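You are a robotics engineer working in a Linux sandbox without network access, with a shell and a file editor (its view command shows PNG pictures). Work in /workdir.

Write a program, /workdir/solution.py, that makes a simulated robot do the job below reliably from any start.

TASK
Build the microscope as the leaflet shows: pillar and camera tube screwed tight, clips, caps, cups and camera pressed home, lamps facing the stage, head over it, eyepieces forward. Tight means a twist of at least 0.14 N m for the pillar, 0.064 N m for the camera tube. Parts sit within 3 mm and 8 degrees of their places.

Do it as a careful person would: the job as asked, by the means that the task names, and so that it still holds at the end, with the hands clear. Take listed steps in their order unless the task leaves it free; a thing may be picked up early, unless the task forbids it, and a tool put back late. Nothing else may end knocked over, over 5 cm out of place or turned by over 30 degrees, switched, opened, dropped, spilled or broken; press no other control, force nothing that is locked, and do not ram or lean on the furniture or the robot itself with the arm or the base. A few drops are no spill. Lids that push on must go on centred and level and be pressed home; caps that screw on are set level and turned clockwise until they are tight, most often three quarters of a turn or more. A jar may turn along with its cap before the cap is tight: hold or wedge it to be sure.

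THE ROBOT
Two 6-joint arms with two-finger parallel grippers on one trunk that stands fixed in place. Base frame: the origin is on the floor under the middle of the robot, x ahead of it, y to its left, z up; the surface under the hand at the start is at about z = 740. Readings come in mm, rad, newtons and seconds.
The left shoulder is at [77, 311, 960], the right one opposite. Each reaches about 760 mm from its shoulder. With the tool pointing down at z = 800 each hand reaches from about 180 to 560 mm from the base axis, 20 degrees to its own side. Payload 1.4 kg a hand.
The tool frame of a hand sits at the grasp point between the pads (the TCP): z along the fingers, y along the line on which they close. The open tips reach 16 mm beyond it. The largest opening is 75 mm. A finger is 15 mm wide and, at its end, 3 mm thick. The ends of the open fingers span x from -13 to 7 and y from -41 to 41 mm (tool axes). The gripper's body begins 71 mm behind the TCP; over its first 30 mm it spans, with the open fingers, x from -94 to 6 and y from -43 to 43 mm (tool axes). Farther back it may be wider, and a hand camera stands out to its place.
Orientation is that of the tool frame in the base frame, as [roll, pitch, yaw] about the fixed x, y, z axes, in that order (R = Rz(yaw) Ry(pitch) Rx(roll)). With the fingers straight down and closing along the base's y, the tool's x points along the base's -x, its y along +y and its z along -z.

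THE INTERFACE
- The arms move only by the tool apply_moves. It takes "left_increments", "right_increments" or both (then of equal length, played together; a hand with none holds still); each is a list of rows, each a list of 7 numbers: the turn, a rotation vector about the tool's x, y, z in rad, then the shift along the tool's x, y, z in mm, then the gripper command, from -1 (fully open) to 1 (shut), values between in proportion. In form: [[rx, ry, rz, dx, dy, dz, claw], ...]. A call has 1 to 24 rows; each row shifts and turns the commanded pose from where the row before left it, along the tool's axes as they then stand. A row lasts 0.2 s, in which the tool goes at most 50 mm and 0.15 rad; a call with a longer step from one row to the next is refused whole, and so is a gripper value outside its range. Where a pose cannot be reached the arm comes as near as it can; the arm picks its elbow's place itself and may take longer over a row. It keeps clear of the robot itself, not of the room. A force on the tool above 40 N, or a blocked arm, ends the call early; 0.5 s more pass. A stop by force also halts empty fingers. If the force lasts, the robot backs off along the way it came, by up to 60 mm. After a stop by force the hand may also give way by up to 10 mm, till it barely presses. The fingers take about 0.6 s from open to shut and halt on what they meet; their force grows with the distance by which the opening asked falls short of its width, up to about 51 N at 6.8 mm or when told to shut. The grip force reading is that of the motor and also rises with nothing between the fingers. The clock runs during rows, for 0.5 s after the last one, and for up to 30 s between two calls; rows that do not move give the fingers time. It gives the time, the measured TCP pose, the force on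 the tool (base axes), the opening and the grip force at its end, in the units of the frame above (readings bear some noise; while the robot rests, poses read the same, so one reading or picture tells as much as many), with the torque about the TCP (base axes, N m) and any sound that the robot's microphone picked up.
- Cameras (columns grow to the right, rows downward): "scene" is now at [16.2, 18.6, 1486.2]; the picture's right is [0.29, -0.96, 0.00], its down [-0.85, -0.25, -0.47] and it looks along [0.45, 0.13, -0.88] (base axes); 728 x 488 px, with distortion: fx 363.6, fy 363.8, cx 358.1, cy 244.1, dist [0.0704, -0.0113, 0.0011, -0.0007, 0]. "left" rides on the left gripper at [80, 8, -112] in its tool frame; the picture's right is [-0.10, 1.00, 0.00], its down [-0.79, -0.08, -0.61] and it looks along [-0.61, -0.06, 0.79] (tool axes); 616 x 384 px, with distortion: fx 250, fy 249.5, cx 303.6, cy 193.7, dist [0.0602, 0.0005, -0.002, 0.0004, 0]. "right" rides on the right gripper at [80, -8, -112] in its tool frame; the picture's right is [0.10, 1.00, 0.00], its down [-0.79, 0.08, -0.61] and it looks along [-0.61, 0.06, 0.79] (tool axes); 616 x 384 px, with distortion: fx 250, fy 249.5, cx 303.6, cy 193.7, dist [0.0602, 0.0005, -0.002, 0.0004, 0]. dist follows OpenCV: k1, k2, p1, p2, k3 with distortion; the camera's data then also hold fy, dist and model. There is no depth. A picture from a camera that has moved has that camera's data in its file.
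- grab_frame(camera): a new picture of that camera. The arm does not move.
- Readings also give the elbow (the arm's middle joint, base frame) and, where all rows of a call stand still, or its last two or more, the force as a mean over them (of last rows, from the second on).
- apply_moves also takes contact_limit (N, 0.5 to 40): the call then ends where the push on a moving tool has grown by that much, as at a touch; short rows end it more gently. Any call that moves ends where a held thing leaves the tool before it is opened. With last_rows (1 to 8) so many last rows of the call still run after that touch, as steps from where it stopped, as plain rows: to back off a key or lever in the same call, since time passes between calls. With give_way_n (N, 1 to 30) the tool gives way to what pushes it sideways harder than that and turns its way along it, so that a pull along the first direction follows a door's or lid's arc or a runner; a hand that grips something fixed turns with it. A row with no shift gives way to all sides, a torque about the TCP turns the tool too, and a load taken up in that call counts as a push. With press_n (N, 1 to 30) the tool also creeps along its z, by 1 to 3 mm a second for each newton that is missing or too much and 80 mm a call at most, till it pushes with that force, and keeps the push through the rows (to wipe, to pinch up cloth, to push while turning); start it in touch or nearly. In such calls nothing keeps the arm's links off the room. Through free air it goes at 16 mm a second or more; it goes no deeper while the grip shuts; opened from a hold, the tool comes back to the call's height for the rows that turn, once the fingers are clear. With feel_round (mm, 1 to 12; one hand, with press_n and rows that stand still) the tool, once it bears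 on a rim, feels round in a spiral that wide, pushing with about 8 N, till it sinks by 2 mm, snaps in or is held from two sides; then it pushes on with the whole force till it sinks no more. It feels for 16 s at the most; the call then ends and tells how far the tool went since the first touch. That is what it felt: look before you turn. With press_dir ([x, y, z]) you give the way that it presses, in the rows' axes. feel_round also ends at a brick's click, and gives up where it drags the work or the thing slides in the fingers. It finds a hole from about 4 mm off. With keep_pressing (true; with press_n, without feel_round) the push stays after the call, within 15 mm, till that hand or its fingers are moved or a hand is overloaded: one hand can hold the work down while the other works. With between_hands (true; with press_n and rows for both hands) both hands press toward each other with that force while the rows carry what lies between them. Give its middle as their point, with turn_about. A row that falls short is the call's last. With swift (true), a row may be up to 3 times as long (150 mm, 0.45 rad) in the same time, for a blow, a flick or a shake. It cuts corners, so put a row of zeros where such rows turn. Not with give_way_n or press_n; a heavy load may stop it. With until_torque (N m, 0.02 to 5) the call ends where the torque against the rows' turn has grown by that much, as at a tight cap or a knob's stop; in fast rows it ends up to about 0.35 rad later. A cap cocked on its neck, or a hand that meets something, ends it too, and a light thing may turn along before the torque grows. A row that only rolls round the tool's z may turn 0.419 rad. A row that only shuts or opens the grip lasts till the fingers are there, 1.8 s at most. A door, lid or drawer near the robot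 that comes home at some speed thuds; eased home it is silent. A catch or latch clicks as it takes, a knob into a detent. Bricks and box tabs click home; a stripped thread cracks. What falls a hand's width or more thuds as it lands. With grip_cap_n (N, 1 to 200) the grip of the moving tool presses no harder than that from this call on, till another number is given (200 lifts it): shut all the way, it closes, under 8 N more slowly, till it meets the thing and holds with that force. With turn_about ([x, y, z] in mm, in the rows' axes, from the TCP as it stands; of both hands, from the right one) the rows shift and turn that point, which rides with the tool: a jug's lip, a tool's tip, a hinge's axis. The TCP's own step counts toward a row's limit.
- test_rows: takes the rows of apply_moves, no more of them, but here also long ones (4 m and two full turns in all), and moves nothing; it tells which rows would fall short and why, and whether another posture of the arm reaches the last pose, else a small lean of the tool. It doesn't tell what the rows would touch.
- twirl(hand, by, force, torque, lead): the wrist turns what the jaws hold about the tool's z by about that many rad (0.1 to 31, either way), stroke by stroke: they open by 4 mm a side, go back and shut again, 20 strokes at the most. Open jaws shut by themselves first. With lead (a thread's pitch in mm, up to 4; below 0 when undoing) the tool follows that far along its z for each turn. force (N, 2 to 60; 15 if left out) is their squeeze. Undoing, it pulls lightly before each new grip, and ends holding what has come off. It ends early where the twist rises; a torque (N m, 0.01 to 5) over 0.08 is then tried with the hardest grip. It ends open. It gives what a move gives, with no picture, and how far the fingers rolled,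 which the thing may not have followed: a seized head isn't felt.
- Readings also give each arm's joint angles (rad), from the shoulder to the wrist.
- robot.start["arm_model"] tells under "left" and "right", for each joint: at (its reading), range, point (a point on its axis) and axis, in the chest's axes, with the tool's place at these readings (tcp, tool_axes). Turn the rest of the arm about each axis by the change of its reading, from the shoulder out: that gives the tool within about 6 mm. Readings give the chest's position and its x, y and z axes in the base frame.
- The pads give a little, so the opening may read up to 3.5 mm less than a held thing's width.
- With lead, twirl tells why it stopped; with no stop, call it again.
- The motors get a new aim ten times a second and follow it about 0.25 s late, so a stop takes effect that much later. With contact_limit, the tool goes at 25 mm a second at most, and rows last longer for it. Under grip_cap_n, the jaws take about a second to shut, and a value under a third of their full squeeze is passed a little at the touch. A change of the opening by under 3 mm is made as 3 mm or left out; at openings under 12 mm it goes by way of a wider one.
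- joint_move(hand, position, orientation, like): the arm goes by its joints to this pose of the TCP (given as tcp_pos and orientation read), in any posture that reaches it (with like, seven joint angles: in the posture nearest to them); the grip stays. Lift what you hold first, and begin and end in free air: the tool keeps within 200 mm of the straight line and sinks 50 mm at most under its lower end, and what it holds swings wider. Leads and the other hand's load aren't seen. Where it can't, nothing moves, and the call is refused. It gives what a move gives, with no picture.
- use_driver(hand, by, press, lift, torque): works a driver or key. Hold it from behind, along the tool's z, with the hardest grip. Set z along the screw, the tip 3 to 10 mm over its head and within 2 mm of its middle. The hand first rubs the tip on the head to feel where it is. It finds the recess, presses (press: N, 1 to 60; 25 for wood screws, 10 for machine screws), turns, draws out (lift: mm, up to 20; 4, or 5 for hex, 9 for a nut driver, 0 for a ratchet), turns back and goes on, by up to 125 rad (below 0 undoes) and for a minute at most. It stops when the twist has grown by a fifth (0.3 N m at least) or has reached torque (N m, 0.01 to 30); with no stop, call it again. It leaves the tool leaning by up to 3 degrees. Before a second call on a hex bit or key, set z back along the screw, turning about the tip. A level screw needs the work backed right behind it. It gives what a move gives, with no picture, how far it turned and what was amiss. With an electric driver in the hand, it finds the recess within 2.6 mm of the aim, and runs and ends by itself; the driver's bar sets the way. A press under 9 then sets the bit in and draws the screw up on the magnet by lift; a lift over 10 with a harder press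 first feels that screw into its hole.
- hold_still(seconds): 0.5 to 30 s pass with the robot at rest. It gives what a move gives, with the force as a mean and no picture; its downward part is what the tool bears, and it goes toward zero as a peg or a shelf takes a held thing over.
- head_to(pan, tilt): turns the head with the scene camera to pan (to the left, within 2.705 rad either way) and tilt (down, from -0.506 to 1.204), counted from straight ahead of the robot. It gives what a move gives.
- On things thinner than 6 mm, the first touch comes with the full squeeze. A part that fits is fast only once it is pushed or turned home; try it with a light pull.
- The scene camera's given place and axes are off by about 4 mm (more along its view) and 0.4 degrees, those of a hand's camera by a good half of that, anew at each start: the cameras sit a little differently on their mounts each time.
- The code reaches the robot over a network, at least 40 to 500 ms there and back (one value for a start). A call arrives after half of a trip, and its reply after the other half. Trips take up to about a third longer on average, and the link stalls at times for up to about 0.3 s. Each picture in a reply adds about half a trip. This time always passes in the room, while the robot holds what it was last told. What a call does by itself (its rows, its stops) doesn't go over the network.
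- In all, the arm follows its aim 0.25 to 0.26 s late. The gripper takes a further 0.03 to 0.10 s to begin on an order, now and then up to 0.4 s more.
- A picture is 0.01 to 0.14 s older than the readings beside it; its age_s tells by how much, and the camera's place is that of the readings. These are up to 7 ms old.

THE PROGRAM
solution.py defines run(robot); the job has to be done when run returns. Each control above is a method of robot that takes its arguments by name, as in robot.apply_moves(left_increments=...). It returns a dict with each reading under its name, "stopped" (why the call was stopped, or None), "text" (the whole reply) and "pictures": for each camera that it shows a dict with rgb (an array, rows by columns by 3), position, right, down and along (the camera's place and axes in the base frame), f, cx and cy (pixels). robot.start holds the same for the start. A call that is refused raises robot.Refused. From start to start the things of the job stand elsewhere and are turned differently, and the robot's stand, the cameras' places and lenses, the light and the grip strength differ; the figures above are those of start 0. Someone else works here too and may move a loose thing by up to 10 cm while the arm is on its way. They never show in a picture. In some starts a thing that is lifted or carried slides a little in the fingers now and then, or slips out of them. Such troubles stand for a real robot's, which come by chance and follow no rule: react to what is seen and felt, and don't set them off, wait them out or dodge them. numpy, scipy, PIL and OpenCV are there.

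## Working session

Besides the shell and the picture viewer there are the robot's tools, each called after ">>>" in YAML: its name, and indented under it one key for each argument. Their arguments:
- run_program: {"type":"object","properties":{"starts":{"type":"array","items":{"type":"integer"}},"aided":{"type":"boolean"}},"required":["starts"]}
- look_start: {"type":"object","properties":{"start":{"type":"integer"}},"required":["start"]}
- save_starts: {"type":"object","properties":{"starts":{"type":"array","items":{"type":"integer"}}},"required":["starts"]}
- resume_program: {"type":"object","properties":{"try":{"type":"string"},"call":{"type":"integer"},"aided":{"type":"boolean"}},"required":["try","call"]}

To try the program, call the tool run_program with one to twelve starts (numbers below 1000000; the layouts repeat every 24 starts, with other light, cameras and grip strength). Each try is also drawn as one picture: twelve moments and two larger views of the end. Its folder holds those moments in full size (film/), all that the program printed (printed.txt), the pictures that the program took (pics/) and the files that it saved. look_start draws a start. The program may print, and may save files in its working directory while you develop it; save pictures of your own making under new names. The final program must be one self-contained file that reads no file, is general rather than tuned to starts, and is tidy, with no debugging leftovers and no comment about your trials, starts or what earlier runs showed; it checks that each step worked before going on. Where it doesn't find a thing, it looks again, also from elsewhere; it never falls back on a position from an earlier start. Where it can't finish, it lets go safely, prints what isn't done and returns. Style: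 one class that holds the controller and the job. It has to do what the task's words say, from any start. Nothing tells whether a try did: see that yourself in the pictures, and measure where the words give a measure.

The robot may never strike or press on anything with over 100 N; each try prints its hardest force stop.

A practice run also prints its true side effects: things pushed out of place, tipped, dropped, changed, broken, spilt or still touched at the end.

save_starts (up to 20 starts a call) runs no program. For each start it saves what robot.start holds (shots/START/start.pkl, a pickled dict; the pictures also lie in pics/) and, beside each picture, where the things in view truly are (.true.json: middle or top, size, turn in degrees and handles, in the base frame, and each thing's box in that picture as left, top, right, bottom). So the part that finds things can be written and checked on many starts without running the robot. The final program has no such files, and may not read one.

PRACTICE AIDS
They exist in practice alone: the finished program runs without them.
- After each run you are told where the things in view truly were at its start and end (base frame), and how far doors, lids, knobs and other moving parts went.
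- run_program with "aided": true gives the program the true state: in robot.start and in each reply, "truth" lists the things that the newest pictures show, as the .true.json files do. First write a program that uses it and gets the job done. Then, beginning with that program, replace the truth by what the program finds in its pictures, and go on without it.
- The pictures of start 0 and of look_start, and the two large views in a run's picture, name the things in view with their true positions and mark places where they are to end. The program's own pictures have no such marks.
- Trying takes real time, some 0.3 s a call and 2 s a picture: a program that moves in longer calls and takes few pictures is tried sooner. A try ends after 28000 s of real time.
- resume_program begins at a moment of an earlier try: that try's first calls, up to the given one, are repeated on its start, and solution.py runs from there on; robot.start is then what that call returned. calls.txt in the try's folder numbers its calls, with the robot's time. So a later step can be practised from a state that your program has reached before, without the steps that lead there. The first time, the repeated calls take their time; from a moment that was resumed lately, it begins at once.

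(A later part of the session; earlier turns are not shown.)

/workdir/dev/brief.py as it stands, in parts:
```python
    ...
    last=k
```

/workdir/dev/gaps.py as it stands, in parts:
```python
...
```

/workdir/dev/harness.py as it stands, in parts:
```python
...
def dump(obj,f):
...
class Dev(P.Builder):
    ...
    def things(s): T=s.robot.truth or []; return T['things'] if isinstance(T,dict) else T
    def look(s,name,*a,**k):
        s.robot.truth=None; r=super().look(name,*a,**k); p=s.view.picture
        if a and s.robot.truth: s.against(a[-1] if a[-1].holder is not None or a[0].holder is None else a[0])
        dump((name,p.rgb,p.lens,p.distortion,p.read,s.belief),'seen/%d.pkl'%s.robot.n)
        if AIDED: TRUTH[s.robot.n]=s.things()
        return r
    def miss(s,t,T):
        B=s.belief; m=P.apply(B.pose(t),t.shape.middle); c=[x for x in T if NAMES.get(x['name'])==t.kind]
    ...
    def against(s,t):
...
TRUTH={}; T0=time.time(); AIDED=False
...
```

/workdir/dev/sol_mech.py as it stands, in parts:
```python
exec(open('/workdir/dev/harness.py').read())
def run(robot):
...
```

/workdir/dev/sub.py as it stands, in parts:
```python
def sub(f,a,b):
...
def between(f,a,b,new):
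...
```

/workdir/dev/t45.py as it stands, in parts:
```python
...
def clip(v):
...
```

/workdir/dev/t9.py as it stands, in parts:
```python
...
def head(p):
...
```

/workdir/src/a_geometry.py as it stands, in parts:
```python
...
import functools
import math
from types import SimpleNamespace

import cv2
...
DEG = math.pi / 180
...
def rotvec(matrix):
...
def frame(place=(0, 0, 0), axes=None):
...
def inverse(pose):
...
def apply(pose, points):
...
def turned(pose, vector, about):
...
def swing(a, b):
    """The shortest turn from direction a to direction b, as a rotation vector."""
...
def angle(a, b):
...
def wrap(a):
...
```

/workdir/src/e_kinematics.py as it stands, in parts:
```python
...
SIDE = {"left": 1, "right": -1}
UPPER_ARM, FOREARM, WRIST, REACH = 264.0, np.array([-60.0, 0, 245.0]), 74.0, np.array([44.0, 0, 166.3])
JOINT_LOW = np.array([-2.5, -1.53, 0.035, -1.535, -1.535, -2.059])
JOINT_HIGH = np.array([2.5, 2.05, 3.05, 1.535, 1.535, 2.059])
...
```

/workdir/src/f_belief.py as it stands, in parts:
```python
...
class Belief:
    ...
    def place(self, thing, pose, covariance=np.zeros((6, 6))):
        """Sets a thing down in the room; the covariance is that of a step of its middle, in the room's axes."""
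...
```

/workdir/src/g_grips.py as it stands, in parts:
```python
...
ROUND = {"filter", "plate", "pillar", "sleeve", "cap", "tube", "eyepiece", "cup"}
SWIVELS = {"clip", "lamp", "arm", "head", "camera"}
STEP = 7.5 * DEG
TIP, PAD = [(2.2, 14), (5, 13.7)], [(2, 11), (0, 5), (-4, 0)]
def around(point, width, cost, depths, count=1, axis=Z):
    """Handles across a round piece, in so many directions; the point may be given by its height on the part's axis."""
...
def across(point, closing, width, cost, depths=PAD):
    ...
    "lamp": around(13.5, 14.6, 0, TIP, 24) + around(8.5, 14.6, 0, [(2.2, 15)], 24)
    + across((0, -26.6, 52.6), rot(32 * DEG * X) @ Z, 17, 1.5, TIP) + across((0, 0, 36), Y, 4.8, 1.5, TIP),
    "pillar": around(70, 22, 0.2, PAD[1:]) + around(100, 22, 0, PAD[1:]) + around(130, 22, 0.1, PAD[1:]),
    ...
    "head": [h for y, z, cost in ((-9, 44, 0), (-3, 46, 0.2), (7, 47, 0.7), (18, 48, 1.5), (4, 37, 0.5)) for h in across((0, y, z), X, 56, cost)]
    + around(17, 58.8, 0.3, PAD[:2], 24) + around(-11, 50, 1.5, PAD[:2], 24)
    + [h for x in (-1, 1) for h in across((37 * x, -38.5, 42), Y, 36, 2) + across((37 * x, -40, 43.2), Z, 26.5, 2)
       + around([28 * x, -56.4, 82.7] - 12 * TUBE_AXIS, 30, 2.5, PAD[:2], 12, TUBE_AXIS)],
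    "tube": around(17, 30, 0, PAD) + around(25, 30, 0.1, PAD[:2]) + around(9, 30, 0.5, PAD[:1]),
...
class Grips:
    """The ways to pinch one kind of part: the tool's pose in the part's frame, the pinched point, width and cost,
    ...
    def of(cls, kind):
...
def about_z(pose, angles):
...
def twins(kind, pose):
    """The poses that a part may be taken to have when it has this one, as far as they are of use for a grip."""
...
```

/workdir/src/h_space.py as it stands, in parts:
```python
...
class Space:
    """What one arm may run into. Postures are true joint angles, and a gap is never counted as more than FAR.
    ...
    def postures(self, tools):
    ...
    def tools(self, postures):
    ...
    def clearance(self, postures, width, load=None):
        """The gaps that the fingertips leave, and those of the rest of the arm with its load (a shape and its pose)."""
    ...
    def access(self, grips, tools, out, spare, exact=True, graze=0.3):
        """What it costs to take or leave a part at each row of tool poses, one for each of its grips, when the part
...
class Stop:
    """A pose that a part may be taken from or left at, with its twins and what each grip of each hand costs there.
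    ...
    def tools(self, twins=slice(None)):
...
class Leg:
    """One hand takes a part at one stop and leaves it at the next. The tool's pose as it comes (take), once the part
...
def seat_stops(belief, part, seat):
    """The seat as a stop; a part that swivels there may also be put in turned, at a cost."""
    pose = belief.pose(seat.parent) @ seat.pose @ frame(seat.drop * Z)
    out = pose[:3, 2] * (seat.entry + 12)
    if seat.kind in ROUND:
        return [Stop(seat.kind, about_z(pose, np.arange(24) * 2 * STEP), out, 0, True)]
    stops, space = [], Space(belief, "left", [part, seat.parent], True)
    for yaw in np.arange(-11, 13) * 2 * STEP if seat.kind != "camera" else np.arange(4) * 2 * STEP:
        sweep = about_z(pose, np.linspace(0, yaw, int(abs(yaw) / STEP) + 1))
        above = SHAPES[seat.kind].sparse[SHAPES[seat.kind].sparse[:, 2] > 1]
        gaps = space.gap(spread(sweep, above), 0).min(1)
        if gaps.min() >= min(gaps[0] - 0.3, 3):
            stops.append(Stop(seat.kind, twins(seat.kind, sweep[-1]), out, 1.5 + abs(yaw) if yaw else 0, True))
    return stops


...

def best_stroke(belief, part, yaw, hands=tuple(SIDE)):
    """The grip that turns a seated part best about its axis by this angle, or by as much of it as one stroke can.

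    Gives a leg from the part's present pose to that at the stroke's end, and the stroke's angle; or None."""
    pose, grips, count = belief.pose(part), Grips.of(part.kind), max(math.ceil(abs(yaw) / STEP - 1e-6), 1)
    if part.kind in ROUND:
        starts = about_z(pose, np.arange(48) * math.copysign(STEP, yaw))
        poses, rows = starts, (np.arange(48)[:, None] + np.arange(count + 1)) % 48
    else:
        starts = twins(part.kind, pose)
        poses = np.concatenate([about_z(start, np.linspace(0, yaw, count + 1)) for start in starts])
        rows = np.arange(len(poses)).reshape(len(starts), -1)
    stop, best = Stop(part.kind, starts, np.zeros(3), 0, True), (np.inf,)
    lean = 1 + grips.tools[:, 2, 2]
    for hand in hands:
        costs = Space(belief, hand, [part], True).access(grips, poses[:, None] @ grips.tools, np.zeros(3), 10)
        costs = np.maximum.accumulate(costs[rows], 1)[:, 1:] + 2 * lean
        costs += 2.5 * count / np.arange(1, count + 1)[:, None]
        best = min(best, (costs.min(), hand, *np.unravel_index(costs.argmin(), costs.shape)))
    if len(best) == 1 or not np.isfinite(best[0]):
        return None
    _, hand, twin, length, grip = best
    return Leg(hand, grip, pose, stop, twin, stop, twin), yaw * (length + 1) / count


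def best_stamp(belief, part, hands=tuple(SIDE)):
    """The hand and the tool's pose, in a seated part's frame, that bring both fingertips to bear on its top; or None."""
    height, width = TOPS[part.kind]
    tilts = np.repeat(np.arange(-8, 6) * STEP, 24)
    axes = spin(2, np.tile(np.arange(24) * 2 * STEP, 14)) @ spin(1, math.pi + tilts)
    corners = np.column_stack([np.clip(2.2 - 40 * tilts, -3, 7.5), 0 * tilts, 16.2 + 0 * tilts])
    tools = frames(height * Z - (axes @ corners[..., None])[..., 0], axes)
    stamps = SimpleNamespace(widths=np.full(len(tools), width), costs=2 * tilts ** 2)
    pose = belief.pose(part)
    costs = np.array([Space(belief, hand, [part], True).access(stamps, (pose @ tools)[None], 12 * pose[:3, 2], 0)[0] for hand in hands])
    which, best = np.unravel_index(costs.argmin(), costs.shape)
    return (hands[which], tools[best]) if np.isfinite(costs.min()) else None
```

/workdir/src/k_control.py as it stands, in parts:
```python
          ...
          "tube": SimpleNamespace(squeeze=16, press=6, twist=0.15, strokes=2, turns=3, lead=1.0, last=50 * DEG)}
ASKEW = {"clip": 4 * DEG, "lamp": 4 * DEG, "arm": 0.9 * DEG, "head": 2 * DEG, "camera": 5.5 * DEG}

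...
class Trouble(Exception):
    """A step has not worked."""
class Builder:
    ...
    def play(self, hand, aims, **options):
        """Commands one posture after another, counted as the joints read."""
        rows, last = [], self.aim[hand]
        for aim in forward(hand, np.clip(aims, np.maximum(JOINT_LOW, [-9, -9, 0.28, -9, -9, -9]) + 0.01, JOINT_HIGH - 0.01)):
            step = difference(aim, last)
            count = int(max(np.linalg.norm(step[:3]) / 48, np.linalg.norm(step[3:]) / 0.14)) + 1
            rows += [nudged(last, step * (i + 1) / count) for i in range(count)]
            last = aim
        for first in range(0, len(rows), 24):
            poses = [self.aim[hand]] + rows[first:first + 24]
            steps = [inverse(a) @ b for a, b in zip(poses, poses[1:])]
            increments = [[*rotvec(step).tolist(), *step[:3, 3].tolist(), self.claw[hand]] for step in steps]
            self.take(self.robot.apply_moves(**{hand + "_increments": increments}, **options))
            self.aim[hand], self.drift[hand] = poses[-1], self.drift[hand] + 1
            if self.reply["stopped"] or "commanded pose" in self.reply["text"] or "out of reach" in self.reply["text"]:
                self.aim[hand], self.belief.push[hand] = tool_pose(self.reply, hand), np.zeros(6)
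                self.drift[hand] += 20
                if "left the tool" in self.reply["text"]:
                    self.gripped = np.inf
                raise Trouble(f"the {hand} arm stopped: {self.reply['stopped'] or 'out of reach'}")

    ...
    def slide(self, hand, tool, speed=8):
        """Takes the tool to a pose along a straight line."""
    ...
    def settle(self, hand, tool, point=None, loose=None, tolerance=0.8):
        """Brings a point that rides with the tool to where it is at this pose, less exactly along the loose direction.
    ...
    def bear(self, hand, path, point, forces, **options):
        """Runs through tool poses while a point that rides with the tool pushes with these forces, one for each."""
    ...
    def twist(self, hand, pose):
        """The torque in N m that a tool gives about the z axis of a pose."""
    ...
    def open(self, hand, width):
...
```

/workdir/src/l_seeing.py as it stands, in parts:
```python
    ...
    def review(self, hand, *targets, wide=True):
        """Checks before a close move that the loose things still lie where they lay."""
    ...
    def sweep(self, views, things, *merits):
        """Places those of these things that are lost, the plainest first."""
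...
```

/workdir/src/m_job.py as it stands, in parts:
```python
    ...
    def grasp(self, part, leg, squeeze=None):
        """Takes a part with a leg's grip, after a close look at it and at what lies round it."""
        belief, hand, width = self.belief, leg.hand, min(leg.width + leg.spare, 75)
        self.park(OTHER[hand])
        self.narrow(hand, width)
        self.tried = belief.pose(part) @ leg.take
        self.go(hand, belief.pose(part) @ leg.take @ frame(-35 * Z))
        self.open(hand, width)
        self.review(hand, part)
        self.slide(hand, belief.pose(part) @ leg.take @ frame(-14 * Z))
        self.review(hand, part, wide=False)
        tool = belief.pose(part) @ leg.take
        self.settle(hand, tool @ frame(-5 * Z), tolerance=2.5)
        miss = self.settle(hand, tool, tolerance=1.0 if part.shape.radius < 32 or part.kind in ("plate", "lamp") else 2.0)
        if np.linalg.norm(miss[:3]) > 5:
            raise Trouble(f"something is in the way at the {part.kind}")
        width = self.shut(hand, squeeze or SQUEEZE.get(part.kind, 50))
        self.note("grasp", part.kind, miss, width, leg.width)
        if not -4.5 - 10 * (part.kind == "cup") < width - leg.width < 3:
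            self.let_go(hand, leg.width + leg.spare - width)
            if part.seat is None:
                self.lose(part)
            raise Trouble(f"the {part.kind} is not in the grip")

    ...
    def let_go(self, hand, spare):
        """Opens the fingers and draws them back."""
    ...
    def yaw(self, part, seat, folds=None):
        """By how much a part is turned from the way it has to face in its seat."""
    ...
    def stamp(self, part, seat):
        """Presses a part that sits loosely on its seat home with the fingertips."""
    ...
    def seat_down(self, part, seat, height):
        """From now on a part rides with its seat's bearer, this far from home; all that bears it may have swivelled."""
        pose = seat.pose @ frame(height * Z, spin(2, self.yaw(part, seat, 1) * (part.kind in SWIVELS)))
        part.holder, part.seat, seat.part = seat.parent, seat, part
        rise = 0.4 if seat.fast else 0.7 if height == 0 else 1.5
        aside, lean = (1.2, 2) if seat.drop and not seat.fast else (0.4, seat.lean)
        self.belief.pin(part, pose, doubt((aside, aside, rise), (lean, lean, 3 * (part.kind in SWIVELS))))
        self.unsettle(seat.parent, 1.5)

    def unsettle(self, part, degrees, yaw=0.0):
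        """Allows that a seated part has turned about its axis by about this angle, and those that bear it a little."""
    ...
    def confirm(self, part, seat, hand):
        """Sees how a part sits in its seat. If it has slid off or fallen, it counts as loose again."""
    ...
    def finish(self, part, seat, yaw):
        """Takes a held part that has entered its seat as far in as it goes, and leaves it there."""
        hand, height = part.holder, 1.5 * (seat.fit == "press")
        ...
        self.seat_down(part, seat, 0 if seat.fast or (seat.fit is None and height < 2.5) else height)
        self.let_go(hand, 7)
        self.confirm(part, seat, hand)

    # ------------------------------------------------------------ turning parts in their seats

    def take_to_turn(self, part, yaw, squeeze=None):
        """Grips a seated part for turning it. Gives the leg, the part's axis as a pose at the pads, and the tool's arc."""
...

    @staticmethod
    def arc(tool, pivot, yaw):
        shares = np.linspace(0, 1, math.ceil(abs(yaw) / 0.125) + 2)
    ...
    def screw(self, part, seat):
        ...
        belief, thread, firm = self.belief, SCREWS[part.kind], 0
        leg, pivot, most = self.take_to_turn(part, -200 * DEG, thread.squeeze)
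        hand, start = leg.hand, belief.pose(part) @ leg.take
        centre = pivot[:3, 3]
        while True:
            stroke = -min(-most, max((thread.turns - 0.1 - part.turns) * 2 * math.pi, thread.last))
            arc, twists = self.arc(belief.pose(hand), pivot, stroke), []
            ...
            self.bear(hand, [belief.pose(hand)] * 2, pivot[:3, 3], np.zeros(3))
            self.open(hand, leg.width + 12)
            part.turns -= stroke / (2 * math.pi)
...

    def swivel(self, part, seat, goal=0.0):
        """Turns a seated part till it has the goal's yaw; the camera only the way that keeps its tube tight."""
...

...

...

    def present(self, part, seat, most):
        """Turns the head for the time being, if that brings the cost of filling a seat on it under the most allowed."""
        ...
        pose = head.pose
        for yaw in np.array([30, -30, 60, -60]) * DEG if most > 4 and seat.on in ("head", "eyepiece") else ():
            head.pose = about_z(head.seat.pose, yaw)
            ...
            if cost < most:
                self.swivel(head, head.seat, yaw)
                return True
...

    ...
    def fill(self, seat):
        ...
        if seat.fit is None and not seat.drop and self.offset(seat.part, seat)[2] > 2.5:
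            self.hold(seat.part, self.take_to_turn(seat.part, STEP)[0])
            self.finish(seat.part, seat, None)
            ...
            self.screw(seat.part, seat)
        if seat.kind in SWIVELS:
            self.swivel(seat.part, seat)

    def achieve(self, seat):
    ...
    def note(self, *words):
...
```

```bash
cd /workdir/dev; python - <<'EOF'
from sub import *
sub('src/a_geometry.py','import math\n','import math\nimport re\n')
sub('src/e_kinematics.py','JOINT_LOW = np.array([-2.5, -1.53, 0.035,','JOINT_LOW = np.array([-2.5, -1.53, 0.28,')
sub('src/k_control.py','np.clip(aims, np.maximum(JOINT_LOW, [-9, -9, 0.28, -9, -9, -9]) + 0.01, JOINT_HIGH - 0.01)','np.clip(aims, JOINT_LOW + 0.01, JOINT_HIGH - 0.01)')
sub('src/k_control.py',', "head": 2 * DEG, "camera": 5.5 * DEG}',', "head": 2.5 * DEG}')
sub('src/g_grips.py','SWIVELS = {"clip", "lamp", "arm", "head", "camera"}','SWIVELS = {"clip", "lamp", "arm", "head"}')
sub('src/g_grips.py','around(-11, 50, 1.5, PAD[:2], 24)','around(-11, 50, 5, PAD[:2], 24)')
sub('src/g_grips.py','12 * TUBE_AXIS, 30, 2.5, PAD[:2], 12, TUBE_AXIS)','12 * TUBE_AXIS, 30, 7, PAD[:2], 12, TUBE_AXIS)')
sub('src/g_grips.py',' + across((0, 0, 36), Y, 4.8, 1.5, TIP),',' + around(35, 4.8, 1.2, TIP, 24),')
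between('src/h_space.py','def best_stroke(','def best_stamp(','''def swung(belief, part, turns):
    """The move in the room of a seated part that turns by one angle about its own axis and by another with its bearer."""
    move = np.eye(4)
    for thing, turn in zip((part, part.holder), turns):
        move = turned(move, turn * belief.pose(thing)[:3, 2], belief.pose(thing)[:3, 3])
    return move


def best_stroke(belief, part, turns):
    """The grip that best turns a seated part and its bearer by these angles, or by as much of them as one stroke can.

    Gives a leg and the share of the angles that the stroke does; or None."""
    pose, grips, count = belief.pose(part), Grips.of(part.kind), max(math.ceil(np.abs(turns * [1, 2]).max() / STEP - 1e-6), 1)
    if part.kind in ROUND:
        starts = about_z(pose, np.arange(48) * math.copysign(STEP, turns[0]))
        cases, rows = [(starts, [part])], (np.arange(48)[:, None] + np.arange(count + 1)) % 48
    else:
        starts, rows, riders = pose[None], np.arange(count + 1)[None], [part]
        for _ in range(2):
            riders += [thing for thing in belief.things if thing.holder in riders]
        own, whole = (np.array([swung(belief, part, share * turns * way) @ pose for share in np.linspace(0, 1, count + 1)])
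                      for way in ([1, 0], [1, 1]))
        cases = [(starts, [part]), (own, riders)] + [(whole, riders + [part.holder])] * bool(turns[1])
    stop, lean = Stop(part.kind, starts, np.zeros(3)), 1 + grips.tools[:, 2, 2]
    for spare in (14, 8):
        stop.spares, best = np.minimum(grips.spares, spare), (np.inf,)
        for hand in SIDE:
            costs = functools.reduce(np.maximum, (Space(belief, hand, without, True).access(
                grips, poses[:, None] @ grips.tools, np.zeros(3), stop.spares) for poses, without in cases))
            costs = np.maximum.accumulate(costs[rows], 1)[:, 1:] + 2 * lean + 2.5 * count / np.arange(1, count + 1)[:, None]
            best = min(best, (costs.min(), hand, *np.unravel_index(costs.argmin(), costs.shape)))
        if len(best) > 1:
            _, hand, twin, length, grip = best
            return Leg(hand, grip, pose, stop, twin, stop, twin), (length + 1) / count
    return None


''')
sub('src/h_space.py','''    if seat.kind in ROUND:
        return [Stop(seat.kind, about_z(pose, np.arange(24) * 2 * STEP), out, 0, True)]
''','''    if seat.kind not in SWIVELS:
        return [Stop(seat.kind, about_z(pose, np.arange(24) * 2 * STEP) if seat.kind in ROUND else twins(seat.kind, pose), out, 0, True)]
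''')
sub('src/h_space.py','for yaw in np.arange(-11, 13) * 2 * STEP if seat.kind != "camera" else np.arange(4) * 2 * STEP:','for yaw in np.arange(-11, 13) * 2 * STEP:')
sub('src/h_space.py','stops.append(Stop(seat.kind, twins(seat.kind, sweep[-1]), out,','stops.append(Stop(seat.kind, sweep[-1:], out,')
between('src/m_job.py','    def take_to_turn(','    @staticmethod\n    def arc','''    def take_to_turn(self, part, turns, squeeze=None):
        """Grips a seated part for turning it and its bearer by these angles. Gives the leg and the share of them that it can do."""
        found = best_stroke(self.belief, part, np.array(turns))
        if found is None:
            raise Trouble(f"no hand can turn the {part.kind}")
        leg, share = found
        self.note("stroke", part.kind, leg.hand, np.degrees(turns), share, angle((self.belief.pose(part) @ leg.take)[:3, 2], -Z) / DEG, leg.point)
        self.grasp(part, leg, squeeze)
        return found

''')
sub('src/m_job.py','''        leg, pivot, most = self.take_to_turn(part, -200 * DEG, thread.squeeze)
        hand, start = leg.hand, belief.pose(part) @ leg.take
''','''        leg, share = self.take_to_turn(part, (-200 * DEG, 0), thread.squeeze)
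        hand, start, pivot = leg.hand, belief.pose(part) @ leg.take, belief.pose(part) @ frame(leg.point[2] * Z)
''')
sub('src/m_job.py','stroke = -min(-most, max(','stroke = -min(share * 200 * DEG, max(')
sub('src/m_job.py','self.open(hand, leg.width + 12)','self.open(hand, leg.width + max(leg.spare, 10))')
sub('src/m_job.py','self.take_to_turn(seat.part, STEP)[0]','self.take_to_turn(seat.part, (STEP, 0))[0]')
between('src/m_job.py','    def swivel(','    def present(','''    def askew(self, part, goal=0.0):
        """By how much a seated part has to turn to get the goal's yaw, and the arm under a head to stand over the stage."""
        bearer = part.seat.parent
        return np.array([wrap(goal - self.yaw(part, part.seat)), -self.yaw(bearer, bearer.seat) if part.kind == "head" else 0])

    def swivel(self, part, goal=0.0, leeway=1.0):
        """Turns a seated part till it has the goal's yaw. The head takes the arm that bears it along to its place."""
        belief, seat = self.belief, part.seat
        allowed = np.array([ASKEW[part.kind], ASKEW["arm"]])
        for count in range(8):
            turns = self.askew(part, goal)
            if (np.abs(turns) < allowed * max(leeway, 0.75 + 0.2 * count) + 0.15 * abs(goal)).all():
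                return
            leg, share = self.take_to_turn(part, turns)
            hand, self.snapped = leg.hand, True
            self.steer(part, hand, self.askew(part, goal) if share == 1 else share * turns, 0.4 * allowed)
            self.let_go(hand, leg.spare)
            seat.fast = seat.fast and self.snapped
            self.confirm(part, seat, hand)
            if seat.fit == "press" and not seat.fast:
                self.stamp(part, seat)
        raise Trouble(f"the {part.kind} does not face the right way")

    def steer(self, part, hand, turns, allowed):
        """Turns a seated part that a hand grips, and its bearer, by these angles."""
        belief, tool, axis = self.belief, self.belief.pose(hand), self.belief.pose(part)[:3, 2]
        origin, pivot = belief.pose(part)[:3, 3], belief.pose(part.holder)[:3, 3]
        inside, done, aim = apply(inverse(tool), origin), np.zeros(2), np.zeros(2)
        for _ in range(4):
            aim += turns - done
            shares = np.linspace(0, 1, math.ceil(np.abs((aim - done) * [1, 3]).max() / 0.125) + 2)
            path = [swung(belief, part, done + share * (aim - done)) @ tool for share in (*shares, 1)]
            self.bear(hand, path, apply(belief.pose(hand), inside), -(3 if part.seat.fit else 0.5) * axis)
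            radii = [(point - pivot) * [1, 1, 0] for point in (origin, apply(belief.pose(hand), inside))]
            done[1] = swing(*radii)[2] if turns[1] else 0
            done[0] = rotvec(belief.pose(hand) @ inverse(tool)) @ axis - done[1]
            self.note("swivel", np.degrees(turns), np.degrees(done), self.twist(hand, belief.pose(part)))
            if (np.abs(turns - done) < allowed).all():
                break
        self.bear(hand, [belief.pose(hand)] * 2, origin, np.zeros(3))
        self.unsettle(part, 2 + abs(done[0]) / DEG / 15, done[0])
        self.unsettle(part.holder, 1, done[1])

''')
sub('src/m_job.py','self.swivel(head, head.seat, yaw)','self.swivel(head, yaw)')
sub('src/m_job.py','seat.on in ("head", "eyepiece") else ()','seat.on in ("head", "tube", "eyepiece") else ()')
sub('src/m_job.py','''        if seat.kind in SWIVELS:
            self.swivel(seat.part, seat)
''','''        if seat.kind in SWIVELS:
            self.swivel(seat.part)
''')
sub('src/m_job.py','self.yaw(part, seat, 1) * (part.kind in SWIVELS)))','self.yaw(part, seat, 1) * (part.kind not in ROUND)))')
sub('src/m_job.py','(lean, lean, 3 * (part.kind in SWIVELS))))','(lean, lean, 3 * (part.kind not in ROUND))))')
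sub('src/m_job.py','''        self.let_go(hand, 7)
        self.confirm(part, seat, hand)
''','''        self.let_go(hand, 7)
        seat.fast = seat.fit == "press" and self.snapped
        self.confirm(part, seat, hand)
''')
# --- staged approach
sub('src/m_job.py','''        self.slide(hand, belief.pose(part) @ leg.take @ frame(-14 * Z))
        self.review(hand, part, wide=False)
        tool = belief.pose(part) @ leg.take
        self.settle(hand, tool @ frame(-5 * Z), tolerance=2.5)
        miss = self.settle(hand, tool, tolerance=1.0 if part.shape.radius < 32 or part.kind in ("plate", "lamp") else 2.0)
        if np.linalg.norm(miss[:3]) > 5:
            raise Trouble(f"something is in the way at the {part.kind}")
''','''        for back in (29, 22, 14, 6, 0):
            tool, space = belief.pose(part) @ leg.take, Space(belief, hand)
            tight = back and min(space.clearance(space.postures(tool @ frame(min(8 - back, -4) * Z)), width)) < 5.5
            if back == 14 and not tight:
                self.slide(hand, tool @ frame(-back * Z))
            elif tight or back < 14:
                tolerance = 1.5 if tight else 2.5 if back else 1.0 if part.shape.radius < 32 or part.kind in ("plate", "lamp") else 2.0
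                miss = self.settle(hand, tool @ frame(-back * Z), None, tool[:3, 2] if back > 6 else None, tolerance)
                if np.linalg.norm(miss[:3]) > 5 + 0.5 * back:
                    raise Trouble(f"something is in the way at the {part.kind}")
            if back == 14:
                self.review(hand, part, wide=False)
''')
# harness: keep pictures of looks that raise
sub('dev/harness.py','''        s.robot.truth=None; r=super().look(name,*a,**k); p=s.view.picture
        if a and s.robot.truth: s.against(a[-1] if a[-1].holder is not None or a[0].holder is None else a[0])
        dump((name,p.rgb,p.lens,p.distortion,p.read,s.belief),'seen/%d.pkl'%s.robot.n)
        if AIDED: TRUTH[s.robot.n]=s.things()
        return r
''','''        s.robot.truth=None; n=s.robot.n+1
        try: return super().look(name,*a,**k)
        finally:
            p=s.view.picture
            if a and s.robot.truth: s.against(a[-1] if a[-1].holder is not None or a[0].holder is None else a[0])
            dump((s.view.name,p.rgb,p.lens,p.distortion,p.read,s.belief),'seen/%d.pkl'%n)
            if AIDED: TRUTH[n]=s.things()
''')
EOF
D='review|SAVED|find |lowered|poised|dipped|retrace|STOP|held'; python brief.py 035_start21 375 425 "$D" | head -30
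```

```text
384 push 3 [-1.1 -1.5 1.3] [-1.3 -0.4 3.6]
386 watch ((0.60 0.81) (0.56 0.83)) [-0.4 -0.3 0.3] ~[-1.1 -0.2 -0.6] t2/2 y-96.0 z766.0
389 push 6.00 [-0.2 -0.3 -0.] [-2.3 0.1 7.2]
390 push 9.00 [-1.2 -0.5 0.6] [1. -1.4 9.]
391 push 12.00 [-0.8 -0.6 0.3] [0.8 -0.3 9.8]
392 push 15.00 [0. -1.3 -0.9] [3.7 -0.2 9.8]
393 push 18.00 [-0.3 -1.4 -0.8] [-4.8 -0.6 8.5]
394 push 21.00 [0.2 -0.7 -0.8] [-6.4 -1.2 9.4]
395 push 24.00 [0.8 -0.7 -1.3] [-4.6 -2.3 8.8]
396 push 4 [0.9 1.1 -1.2] [1.6 -0.5 1.5]
SOUND 397 heard: snap snap
399 confirm clip 0.57 [0.1 0.2 0.7] tilt 0.26 yaw 0.46 ~[-0.9 -0.4 1.3] t0/0 y-95.0 z764.0
399 stamp left 22.50
411 stamped 3 [0.6 -0.0 0.2|0.4 0.2 -0.1] [-2.4 1.4 6.]
412 stamped 6.00 [1.0 -0.2 0.2|0.3 0.1 -0.1] [2.3 -0.7 7.3]
413 stamped 9.00 [0.8 0.1 0.0|0.1 -0.2 -0.1] [-1.3 0.5 9.3]
414 stamped 12.00 [0.7 0.2 -0.5|0.1 -0.2 -0.1] [-4.4 2.8 10.4]
415 stamped 15.00 [1.1 -0.2 0.6|0.0 -0.2 0.0] [-2.8 1.9 9.9]
416 stamped 18.00 [1.2 0.9 -0.2|-0.1 -0.1 0.1] [1.6 -2.5 10.7]
417 stamped 21.00 [1.0 1.0 -0.7|-0.1 -0.1 0.1] [-0.6 0.3 11.4]
418 stamped 24.00 [1.4 1.5 -0.7|-0.2 -0.1 0.1] [3.4 -1.7 9.8]
419 stamped 4 [1.3 1.0 0.7|-0.2 -0.0 0.1] [-4.4 3. 2.4]
421 confirm clip 0.65 [-0.1 0.2 -0.2] tilt 0.50 yaw 0.68 ~[-1. -0.2 0.3] t0/0 y-95.0 z764.0
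421 TROUBLE the clip has not snapped in
424 stamp left 22.50
```

```bash
cd /workdir/dev; python story.py 035 9 10 23 14 15 | sed -E 's/ (lamp|pill):.*//' | cut -c1-600; D='review|SAVED|find |lowered|retrace|STOP|held|poised|SOUND|push 1 '; python brief.py 035_start10 425 560 "$D" P | cut -c1-120 | head -42
```

```text
035_start9 filt:147 plat:46 clip:465 {212 left arm stopped: stopped in row 9 (left hand): held thing left tool; 537 clip does not go in; 574 something is in way at clip; 653 POP} FAILED clip:51 {677 something is in way at clip; 686 clip has been moved; 709 no hand reaches clip and its seat x6}
035_start10 filt:125 plat:63 clip:64 clip:540 {334 something is in way at clip; 679 clip does not go in; 787 POP}
035_start14 filt:134 {80 eyepiece has been moved} plat:74 clip:97 {302 POP} clip:106 {407 POP}
035_start15 filt:128 plat:54 clip:99 FAILED clip:560 {358 right arm stopped: stopped in row 3 (right hand): held thing left tool; 384 (clip LOST); 442 (clip LOST); 496 (clip LOST); 548 (clip LOST); 548 clip is not found; 599 (clip LOST); 599 clip is not found; 651 (clip LOST); 651 clip is not found; 705 (clip LOST); 705 clip is not found; 762 (clip LOST); 762 clip is not found; 814 (clip[ 116. -173.  -15.]); 838 no hand reaches clip and its seat x2}
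035_start23 filt:125 plat:75 clip:65 {261 POP} clip:499 {585 clip does not go in; 760 POP}
426 watch ((0.59 0.67) (0.44 0.86)) [-0.7 -3.5 10.7] ~[-0.9 -0.5 -0.2] t1/5 y-77.0 z776.0
439 dipped 8.30 [-1.2 0.1 7.6]
440 push 3 [-1.5 -0.2 8.1] [3.2 -0.6 5.6]
448 dipped 8.30 [0.2 -0.7 8.4]
449 push 3 [-0.1 -1. 9.3] [-1.1 -0.4 4.6]
461 dipped 8.30 [-1.4 1.7 8.4]
462 push 3 [-2.2 0.6 8.7] [-7.8 -0.7 4.1]
468 watch ((0.56 0.67) (0.62 0.86)) [-0.3 1.5 10.8] ~[-1.3 0.3 -0.5] t0/1 y-79.0 z776.0
479 dipped 8.30 [-3.1 -0.9 7.1]
480 push 3 [-3.4 -1.2 8.] [2.2 -0.2 5.]
497 dipped 8.30 [-4.4 0.8 7.5]
498 push 3 [-3.8 0.9 9.] [-4.4 -0.6 3.7]
509 dipped 8.30 [-3. -1.1 7.5]
510 push 3 [-2.7 -0.9 9.2] [-1.9 0.1 4.9]
515 watch ((0.60 0.66) (0.61 0.85)) [0.6 3.8 10.4] ~[-1. 0.4 0.] t0/5 y-80.0 z775.0
533 dipped 8.30 [-2.7 -2.8 6.9]
534 push 3 [-3.1 -3.1 7.8] [4.3 -0.9 4.8]
554 dipped 8.30 [-2.2 -0.7 8.]
555 push 3 [-1.8 -0.2 8.7] [3.8 -0.5 5.5]
```

```bash
cd /workdir/dev; for a in "035_start10 414 680" "035_start9 300 540" "035_start23 330 586"; do set -- $a; grep -E "plan clip|poised|dipped|watch" ../runs/$1/log.txt | awk -v a=$2 -v b=$3 '$1>=a-30 && $1<=b' | sed -E 's/ +/ /g; s/\[ /[/g; s/\|[^]]*\]/]/; s/dipped 8.30/>/; s/poised/P/; s/watch \(.*\)\) /W /' | tr '\n' ' ' | cut -c1-1500; echo; echo; done; awk '$1>=480 && $1<=498' ../runs/035_start10/joints.txt | cut -c1-150 | sed -E 's/ +/ /g; s/fr \[[^]]*\]//; s/ f .*//'
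```

```text
400 plan clip 6.25 ((right 59.97)) 426 W [-0.7 -3.5 10.7] ~[-0.9 -0.5 -0.2] t1/5 y-77.0 z776.0 435 P [0. 0.] [0.5 -0.0 0.6] 439 > [-1.2 0.1 7.6] 444 P [0.2 0. ] [0.7 0.4 1.4] 448 > [0.2 -0.7 8.4] 457 P [0.5 0.5] [0.1 -0.2 0.7] 461 > [-1.4 1.7 8.4] 468 W [-0.3 1.5 10.8] ~[-1.3 0.3 -0.5] t0/1 y-79.0 z776.0 475 P [-0.2 -0.2] [-0.3 0.2 -0.2] 479 > [-3.1 -0.9 7.1] 493 P [-0.2 -0.2] [-0.4 -0.3 0.0] 497 > [-4.4 0.8 7.5] 505 P [-0.2 -0.2] [-0.5 -0.3 -1.2] 509 > [-3. -1.1 7.5] 515 W [0.6 3.8 10.4] ~[-1. 0.4 0. ] t0/5 y-80.0 z775.0 529 P [0.2 -0.2] [2.5 -0.2 3.9] 533 > [-2.7 -2.8 6.9] 550 P [0.2 -0.2] [-0.2 0.9 2.1] 554 > [-2.2 -0.7 8. ] 565 P [0.5 -0.2] [0.4 0.1 1.7] 569 > [-0.9 -1.5 7.2] 574 W [-1.1 3.4 12.3] ~[-1.3 0.8 -0.1] t1/13 y-82.0 z777.0 579 P [0.2 -0.5] [0.3 0.0 1.3] 583 > [-2.8 -1.5 7.5] 603 P [0.2 -0.5] [-0.8 -0.5 -0.6] 607 > [-2.7 -0.4 7.5] 627 P [0.2 -0.5] [-0.2 0.4 3.5] 631 > [-1.6 0.1 7.2] 639 W [-0.7 4.4 8.6] ~[-1.4 1.2 0.1] t1/19 y-84.0 z773.0 646 P [0.5 -0.5] [-0.6 0.0 -2.0] 650 > [-1.4 -1.2 6.6] 669 P [0.8 -0.5] [1.2 0.5 4.4] 673 > [-0.4 -2.1 6. ] 


271 P [0. 0.] [0.2 -0.4 0.2] 275 > [1.5 -1.2 8.1] 283 P [0. 0.] [0.1 -0.3 0.6] 287 > [2.8 -1.7 7.5] 294 P [-0.2 0. ] [0.2 -0.1 -0.3] 298 > [0.8 -0.7 7.5] 306 W [-0.2 3.4 13. ] ~[0.1 0.1 0.7] t0/7 y78.0 z777.0 311 P [0. 0.8] [0.7 -0.1 0.7] 315 > [2.2 -0.4 7.5] 330 P [0. 0.8] [0.7 -0.4 0.7] 334 > [1.1 0.7 7.8] 354 P [-0.8 0.8] [-2.9 0.1 -1.6] 358 > [1.9 2.5 8.1] 366 W [1.9 3. 11.3] ~[-0. -0.1 0.8] t1/9 y77.0 z775.0 375 P [-0.8 0.8] [0.6 0.2 0.5] 379 > [2. 0.9 7.8] 393 P [-0.8 0.8] [-0.6 -0.1 -0.9] 397 > [0.6 0.8 7.3] 411 P [-1. 0.5] [0.2 0.1 -0.8] 415 > [1.3 0.1 7.8] 423 W [1.2 3.8 12.2] ~[-0.5 -0.5 0.9] t0/14 y76.0 z776.0 437 P [1.8 -0.8] [-2.0 -0.3 -0.3] 441 > [4. 0.2 7.2] 451 P [1.8 -0.8] [0.9 -0.1 1.5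] 455 > [4.3 -2. 4.4] 458 W [4.2 -1.8 5.2] ~[-0.5 -0.4 0.6] t2/14 y75.0 z769.0 475 P [1.8 -0.8] [0.3 -0.4 0.3] 479 > [3.4 -1.4 4.3] 482 W [4.1 -1.9 5.4] ~[-0.6 -0.4 0.7] t2/14 y75.0 z769.0 489 W [3.7 -1.8 5.8] ~[-0.6 0. 1.3] t2/14 y75.0 z769.0 503 P [-1.2 1. ] [-0.1 0.0 -0.6] 507 > [0.8 2.1 7.9] 527 P [-1.2 1. ] [0.1 0.8 1.5] 531 > [1.1 1.2 7.8] 


321 W [2.6 -2.1 3. ] ~[-1.1 -2.8 -6.1] t1/1 y-87.0 z774.0 335 P [0. 0.] [1.5 0.7 1.5] 337 > [2.1 -1.2 0.9] 340 W [-0.8 -2.5 -5.4] ~[-2.8 0.3 -6.7] t1/1 y-87.0 z766.0 359 P [0. 0.] [-0.7 -0.3 -1.3] 360 > [0.9 -1. 5. ] 363 W [3.3 -0.9 -4.9] ~[-0.9 -2.6 -6.1] t0/1 y-88.0 z766.0 369 P [-0.2 0.2] [-0.6 -0.1 -1.6] 370 > [0.5 -0.5 4.8] 373 W [3.2 -0.8 -5.7] ~[-0.8 -3.3 -6.9] t1/1 y-89.0 z766.0 379 W [0.5 4.2 6.5] ~[-0.3 -4.1 -13.2] t2/2 y-89.0 z784.0 382 P [0. 0.] [0.6 0.1 1.8] 383 > [0.6 -0.6 5.1] 386 W [4.5 -1.4 -6.4] ~[-1.3 -3.9 -13.6] t1/3 y-89.0 z772.0 398 P [-0.5 0.2] [0.6 -0.1 1.0] 400 > [-0.9 -2.1 3. ] 403 W [3.3 -2.1 -8.3] ~[-2.1 -3.5 -13.5] t1/1 y-89.0 z770.0 413 P [-0.2 0.5] [0.0 0.2 0.1] 414 > [1.4 -0.1 4.3] 417 W [4. -0.4 -4.5] ~[-1.4 -3.1 -12.7] t1/0 y-90.0 z773.0 423 W [-1.6 3.3 10.8] ~[-0.4 -2.6 -12.9] t2/2 y-90.0 z788.0 437 P [-0.2 0.2] [2.0 1.5 4.2] 438 > [1.6 -3.3 3.3] 441 W [2.9 -1.8 -5.5] ~[-1.9 -3.2 -12.7] t0/1 y-90.0 z772.0 458 P [-0.2 0.2] [-0.5 -0.2 2.6] 460 > [-0.4 0.7 5.2] 463 W [3.8 -4.2 -4.2] ~[-2.1 -3.2 -13.3] t1/2 y-90.0 z774.0 479 P [-0.5 -0.2] [0.8 0.7 2.0] 481 > [-0.5 -1.3 5.2] 484 W [3.4 -3.8 -4.1] ~[-1.7 -3.8 -13.2] t1/2 y-90.0 z774.0 490 W [-2.8 3.8 13.7] ~[-1. -2.5 -12.2] t2/3 y-90.0 z790.0 504 P [-0.5 0.2] [0.5 2.7 4.3] 505 > [3.2 -2. 0.9] 508 W [4.1 -2.2 -4.1] ~[-2.1 -3.3 -12.3] t1/3 y-91.0 z773.0 513 P [-0.5 0.2] [0.0 -0.2 -0.8] 516 > [-0.1 -2.6 4. ] 519 W [2.1 -5.5 -4.1] ~[-2.5 -1.7 -13.1] t1/5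 y-91.0 z774.0 536 P [-0.5 0.2] [-1.7 -0.7 -0.0]


480 r lag [ 1. 21. 25. -1. 69. -2.]  tcp [537. -16.5 792.5] w 9.3
481 r lag [ 1. -14. 41. -31. 26. 9.]  tcp [537.1 -17. 793. ] w 9.3
482 r lag [ 1. -15. 5. -2. 12. -0.]  tcp [536.5 -17.2 792.3] w 9.3
483 r lag [ 1. -21. 7. -4. 12. -0.]  tcp [536.6 -17.1 792.5] w 9.3
484 r lag [ 1. -26. 9. -4. 10. -2.]  tcp [537. -17.1 792.9] w 9.3
485 r lag [ 1. -34. 33. -27. 10. 14.]  tcp [538.8 -16.5 798.4] w 9.3
486 r lag [ 2. -34. 30. -22. 13. 19.]  tcp [538.4 -18.6 795.5] w 9.3
487 r lag [ 3. -30. 10. -15. 10. 16.]  tcp [537.5 -20.6 795. ] w 9.3
488 r lag [ 5. -17. 27. -32. -7. 13.]  tcp [541.3 -19.3 801. ] w 9.3
489 r lag [ 4. -0. 5. -4. -1. 9.]  tcp [538.8 -18.6 792.9] w 9.3
490 r lag [ 1. -16. 4. -2. -7. 10.]  tcp [537.5 -19.1 793.5] w 9.3
491 r lag [ 2. -16. 6. -0. -7. 6.]  tcp [539. -18.1 797. ] w 9.3
492 r lag [ 0. -5. 1. -2. -1. 8.]  tcp [537.2 -18.6 796.3] w 9.3
493 r lag [ 0. -1. 0. 0. -0. 2.]  tcp [538.6 -18.2 796.4] w 9.3
494 r lag [ 0. 10. 23. -14. -0. 8.]  tcp [538.9 -18.1 792.7] w 9.3
495 r lag [ -2. 13. 28. -17. 2. 6.]  tcp [539.3 -18.1 793.2] w 9.3
496 r lag [ 0. 16. 20. 0. 23. 4.]  tcp [538.7 -15.4 793. ] w 9.3
497 r lag [ 0. 19. 23. -3. 23. 4.]  tcp [538.5 -15.4 792.1] w 9.3
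498 r lag [-1. 22. 28. 1. 58. 3.]  tcp [538.6 -15.9 793.7] w 9.3
```

```bash
cd /workdir/dev; grep -E "^(3[01][0-9]|32[01]|340|379|386) " ../runs/035_start23/log.txt | grep -E "grasp|held|watch|MOVED|review right" | cut -c1-130; S=300 C=4 python show.py 035_start23 '314:clip*.8' '320:clip*.8' '321:clip*.8' '340:clip*.8' ; cp ../tmp/m.png ../tmp/m1.png; S=300 C=4 python show.py 035_start10 '425:clip*.8' '426:clip*.8' '573:clip*.8' '574:clip*.8'; python -c "
import cv2,numpy as np
cv2.imwrite('/workdir/tmp/m.png',np.vstack([cv2.imread('/workdir/tmp/m1.png'),cv2.imread('/workdir/tmp/m.png')]))"; ls ../runs/035_start23/seen | sort -n | awk '$1+0>305 && $1+0<345' | tr '\n' ' '
```

```text
300 review right (0.73) ~[-3.2 -1.9 -0.4] t91/90 y31.0 z745.0
310 grasp clip [-0.8 0.5 -3.5|-0.1 0.2 -0.3] 9.40 10.80
312 review right (0.75) ~[-3.5 -1.  -0.1] t91/90 y30.0 z768.0
312 held 0.75 9.50
316 review right (0.50 0.76) ~[-0.9 -1.1 -0.2] t1/2 y-88.0 z790.0
316 held 0.50 9.40
320 MOVED clip 0.54 0.70 41.56 [-0.2 -0.5 -6.0|-1.1 0.4 -0.0]
321 watch ((0.67 0.74) (0.35 0.84)) [ 2.6 -2.1  3. ] ~[-1.1 -2.8 -6.1] t1/1 y-87.0 z774.0
340 watch ((None 0.56) (0.43 0.84)) [-0.8 -2.5 -5.4] ~[-2.8  0.3 -6.7] t1/1 y-87.0 z766.0
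379 watch ((0.57 0.70) (0.27 0.85)) [0.5 4.2 6.5] ~[ -0.3  -4.1 -13.2] t2/2 y-89.0 z784.0
386 watch ((None 0.77) (0.34 0.84)) [ 4.5 -1.4 -6.4] ~[ -1.3  -3.9 -13.6] t1/3 y-89.0 z772.0
312.pkl 316.pkl 320.pkl 321.pkl 339.pkl 340.pkl Traceback (most recent call last):
  File "/workdir/dev/show.py", line 13, in <module>
    n,_,k=a.partition(':'); name,p,B=seen(run,n); C=B.camera(name,p)[0]; sc=B.scene(); raw=k.endswith('!'); k=k.rstrip('!'); z=1
                                     ~~~~^^^^^^^
  File "/workdir/dev/show.py", line 8, in seen
    name,rgb,K,D,read,B=undump(f'{run}/seen/{n}.pkl'); p=Picture(dict(rgb=rgb,f=K[0,0],fy=K[1,1],cx=K[0,2],cy=K[1,2],dist=D,position=read[:3,3],right=read[:3,0],down=read[:3,1],along=read[:3,2])); return name,p,B
                        ~~~~~~^^^^^^^^^^^^^^^^^^^^^^^
  File "/workdir/dev/show.py", line 6, in undump
    u=pickle.Unpickler(open(f,'rb')); u.persistent_load=lambda k:SHAPES[k]; return u.load()
                       ~~~~^^^^^^^^
FileNotFoundError: [Errno 2] No such file or directory: '/workdir/runs/035_start23/seen/314.pkl'
Traceback (most recent call last):
  File "<string>", line 3, in <module>
    cv2.imwrite('/workdir/tmp/m.png',np.vstack([cv2.imread('/workdir/tmp/m1.png'),cv2.imread('/workdir/tmp/m.png')]))
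                                     ~~~~~~~~~^^^^^^^^^^^^^^^^^^^^^^^^^^^^^^^^^^^^^^^^^^^^^^^^^^^^^^^^^^^^^^^^^^^^^^
ValueError: all the input array dimensions except for the concatenation axis must match exactly, but along dimension 1, the array at index 0 has size 1440 and the array at index 1 has size 1200
```

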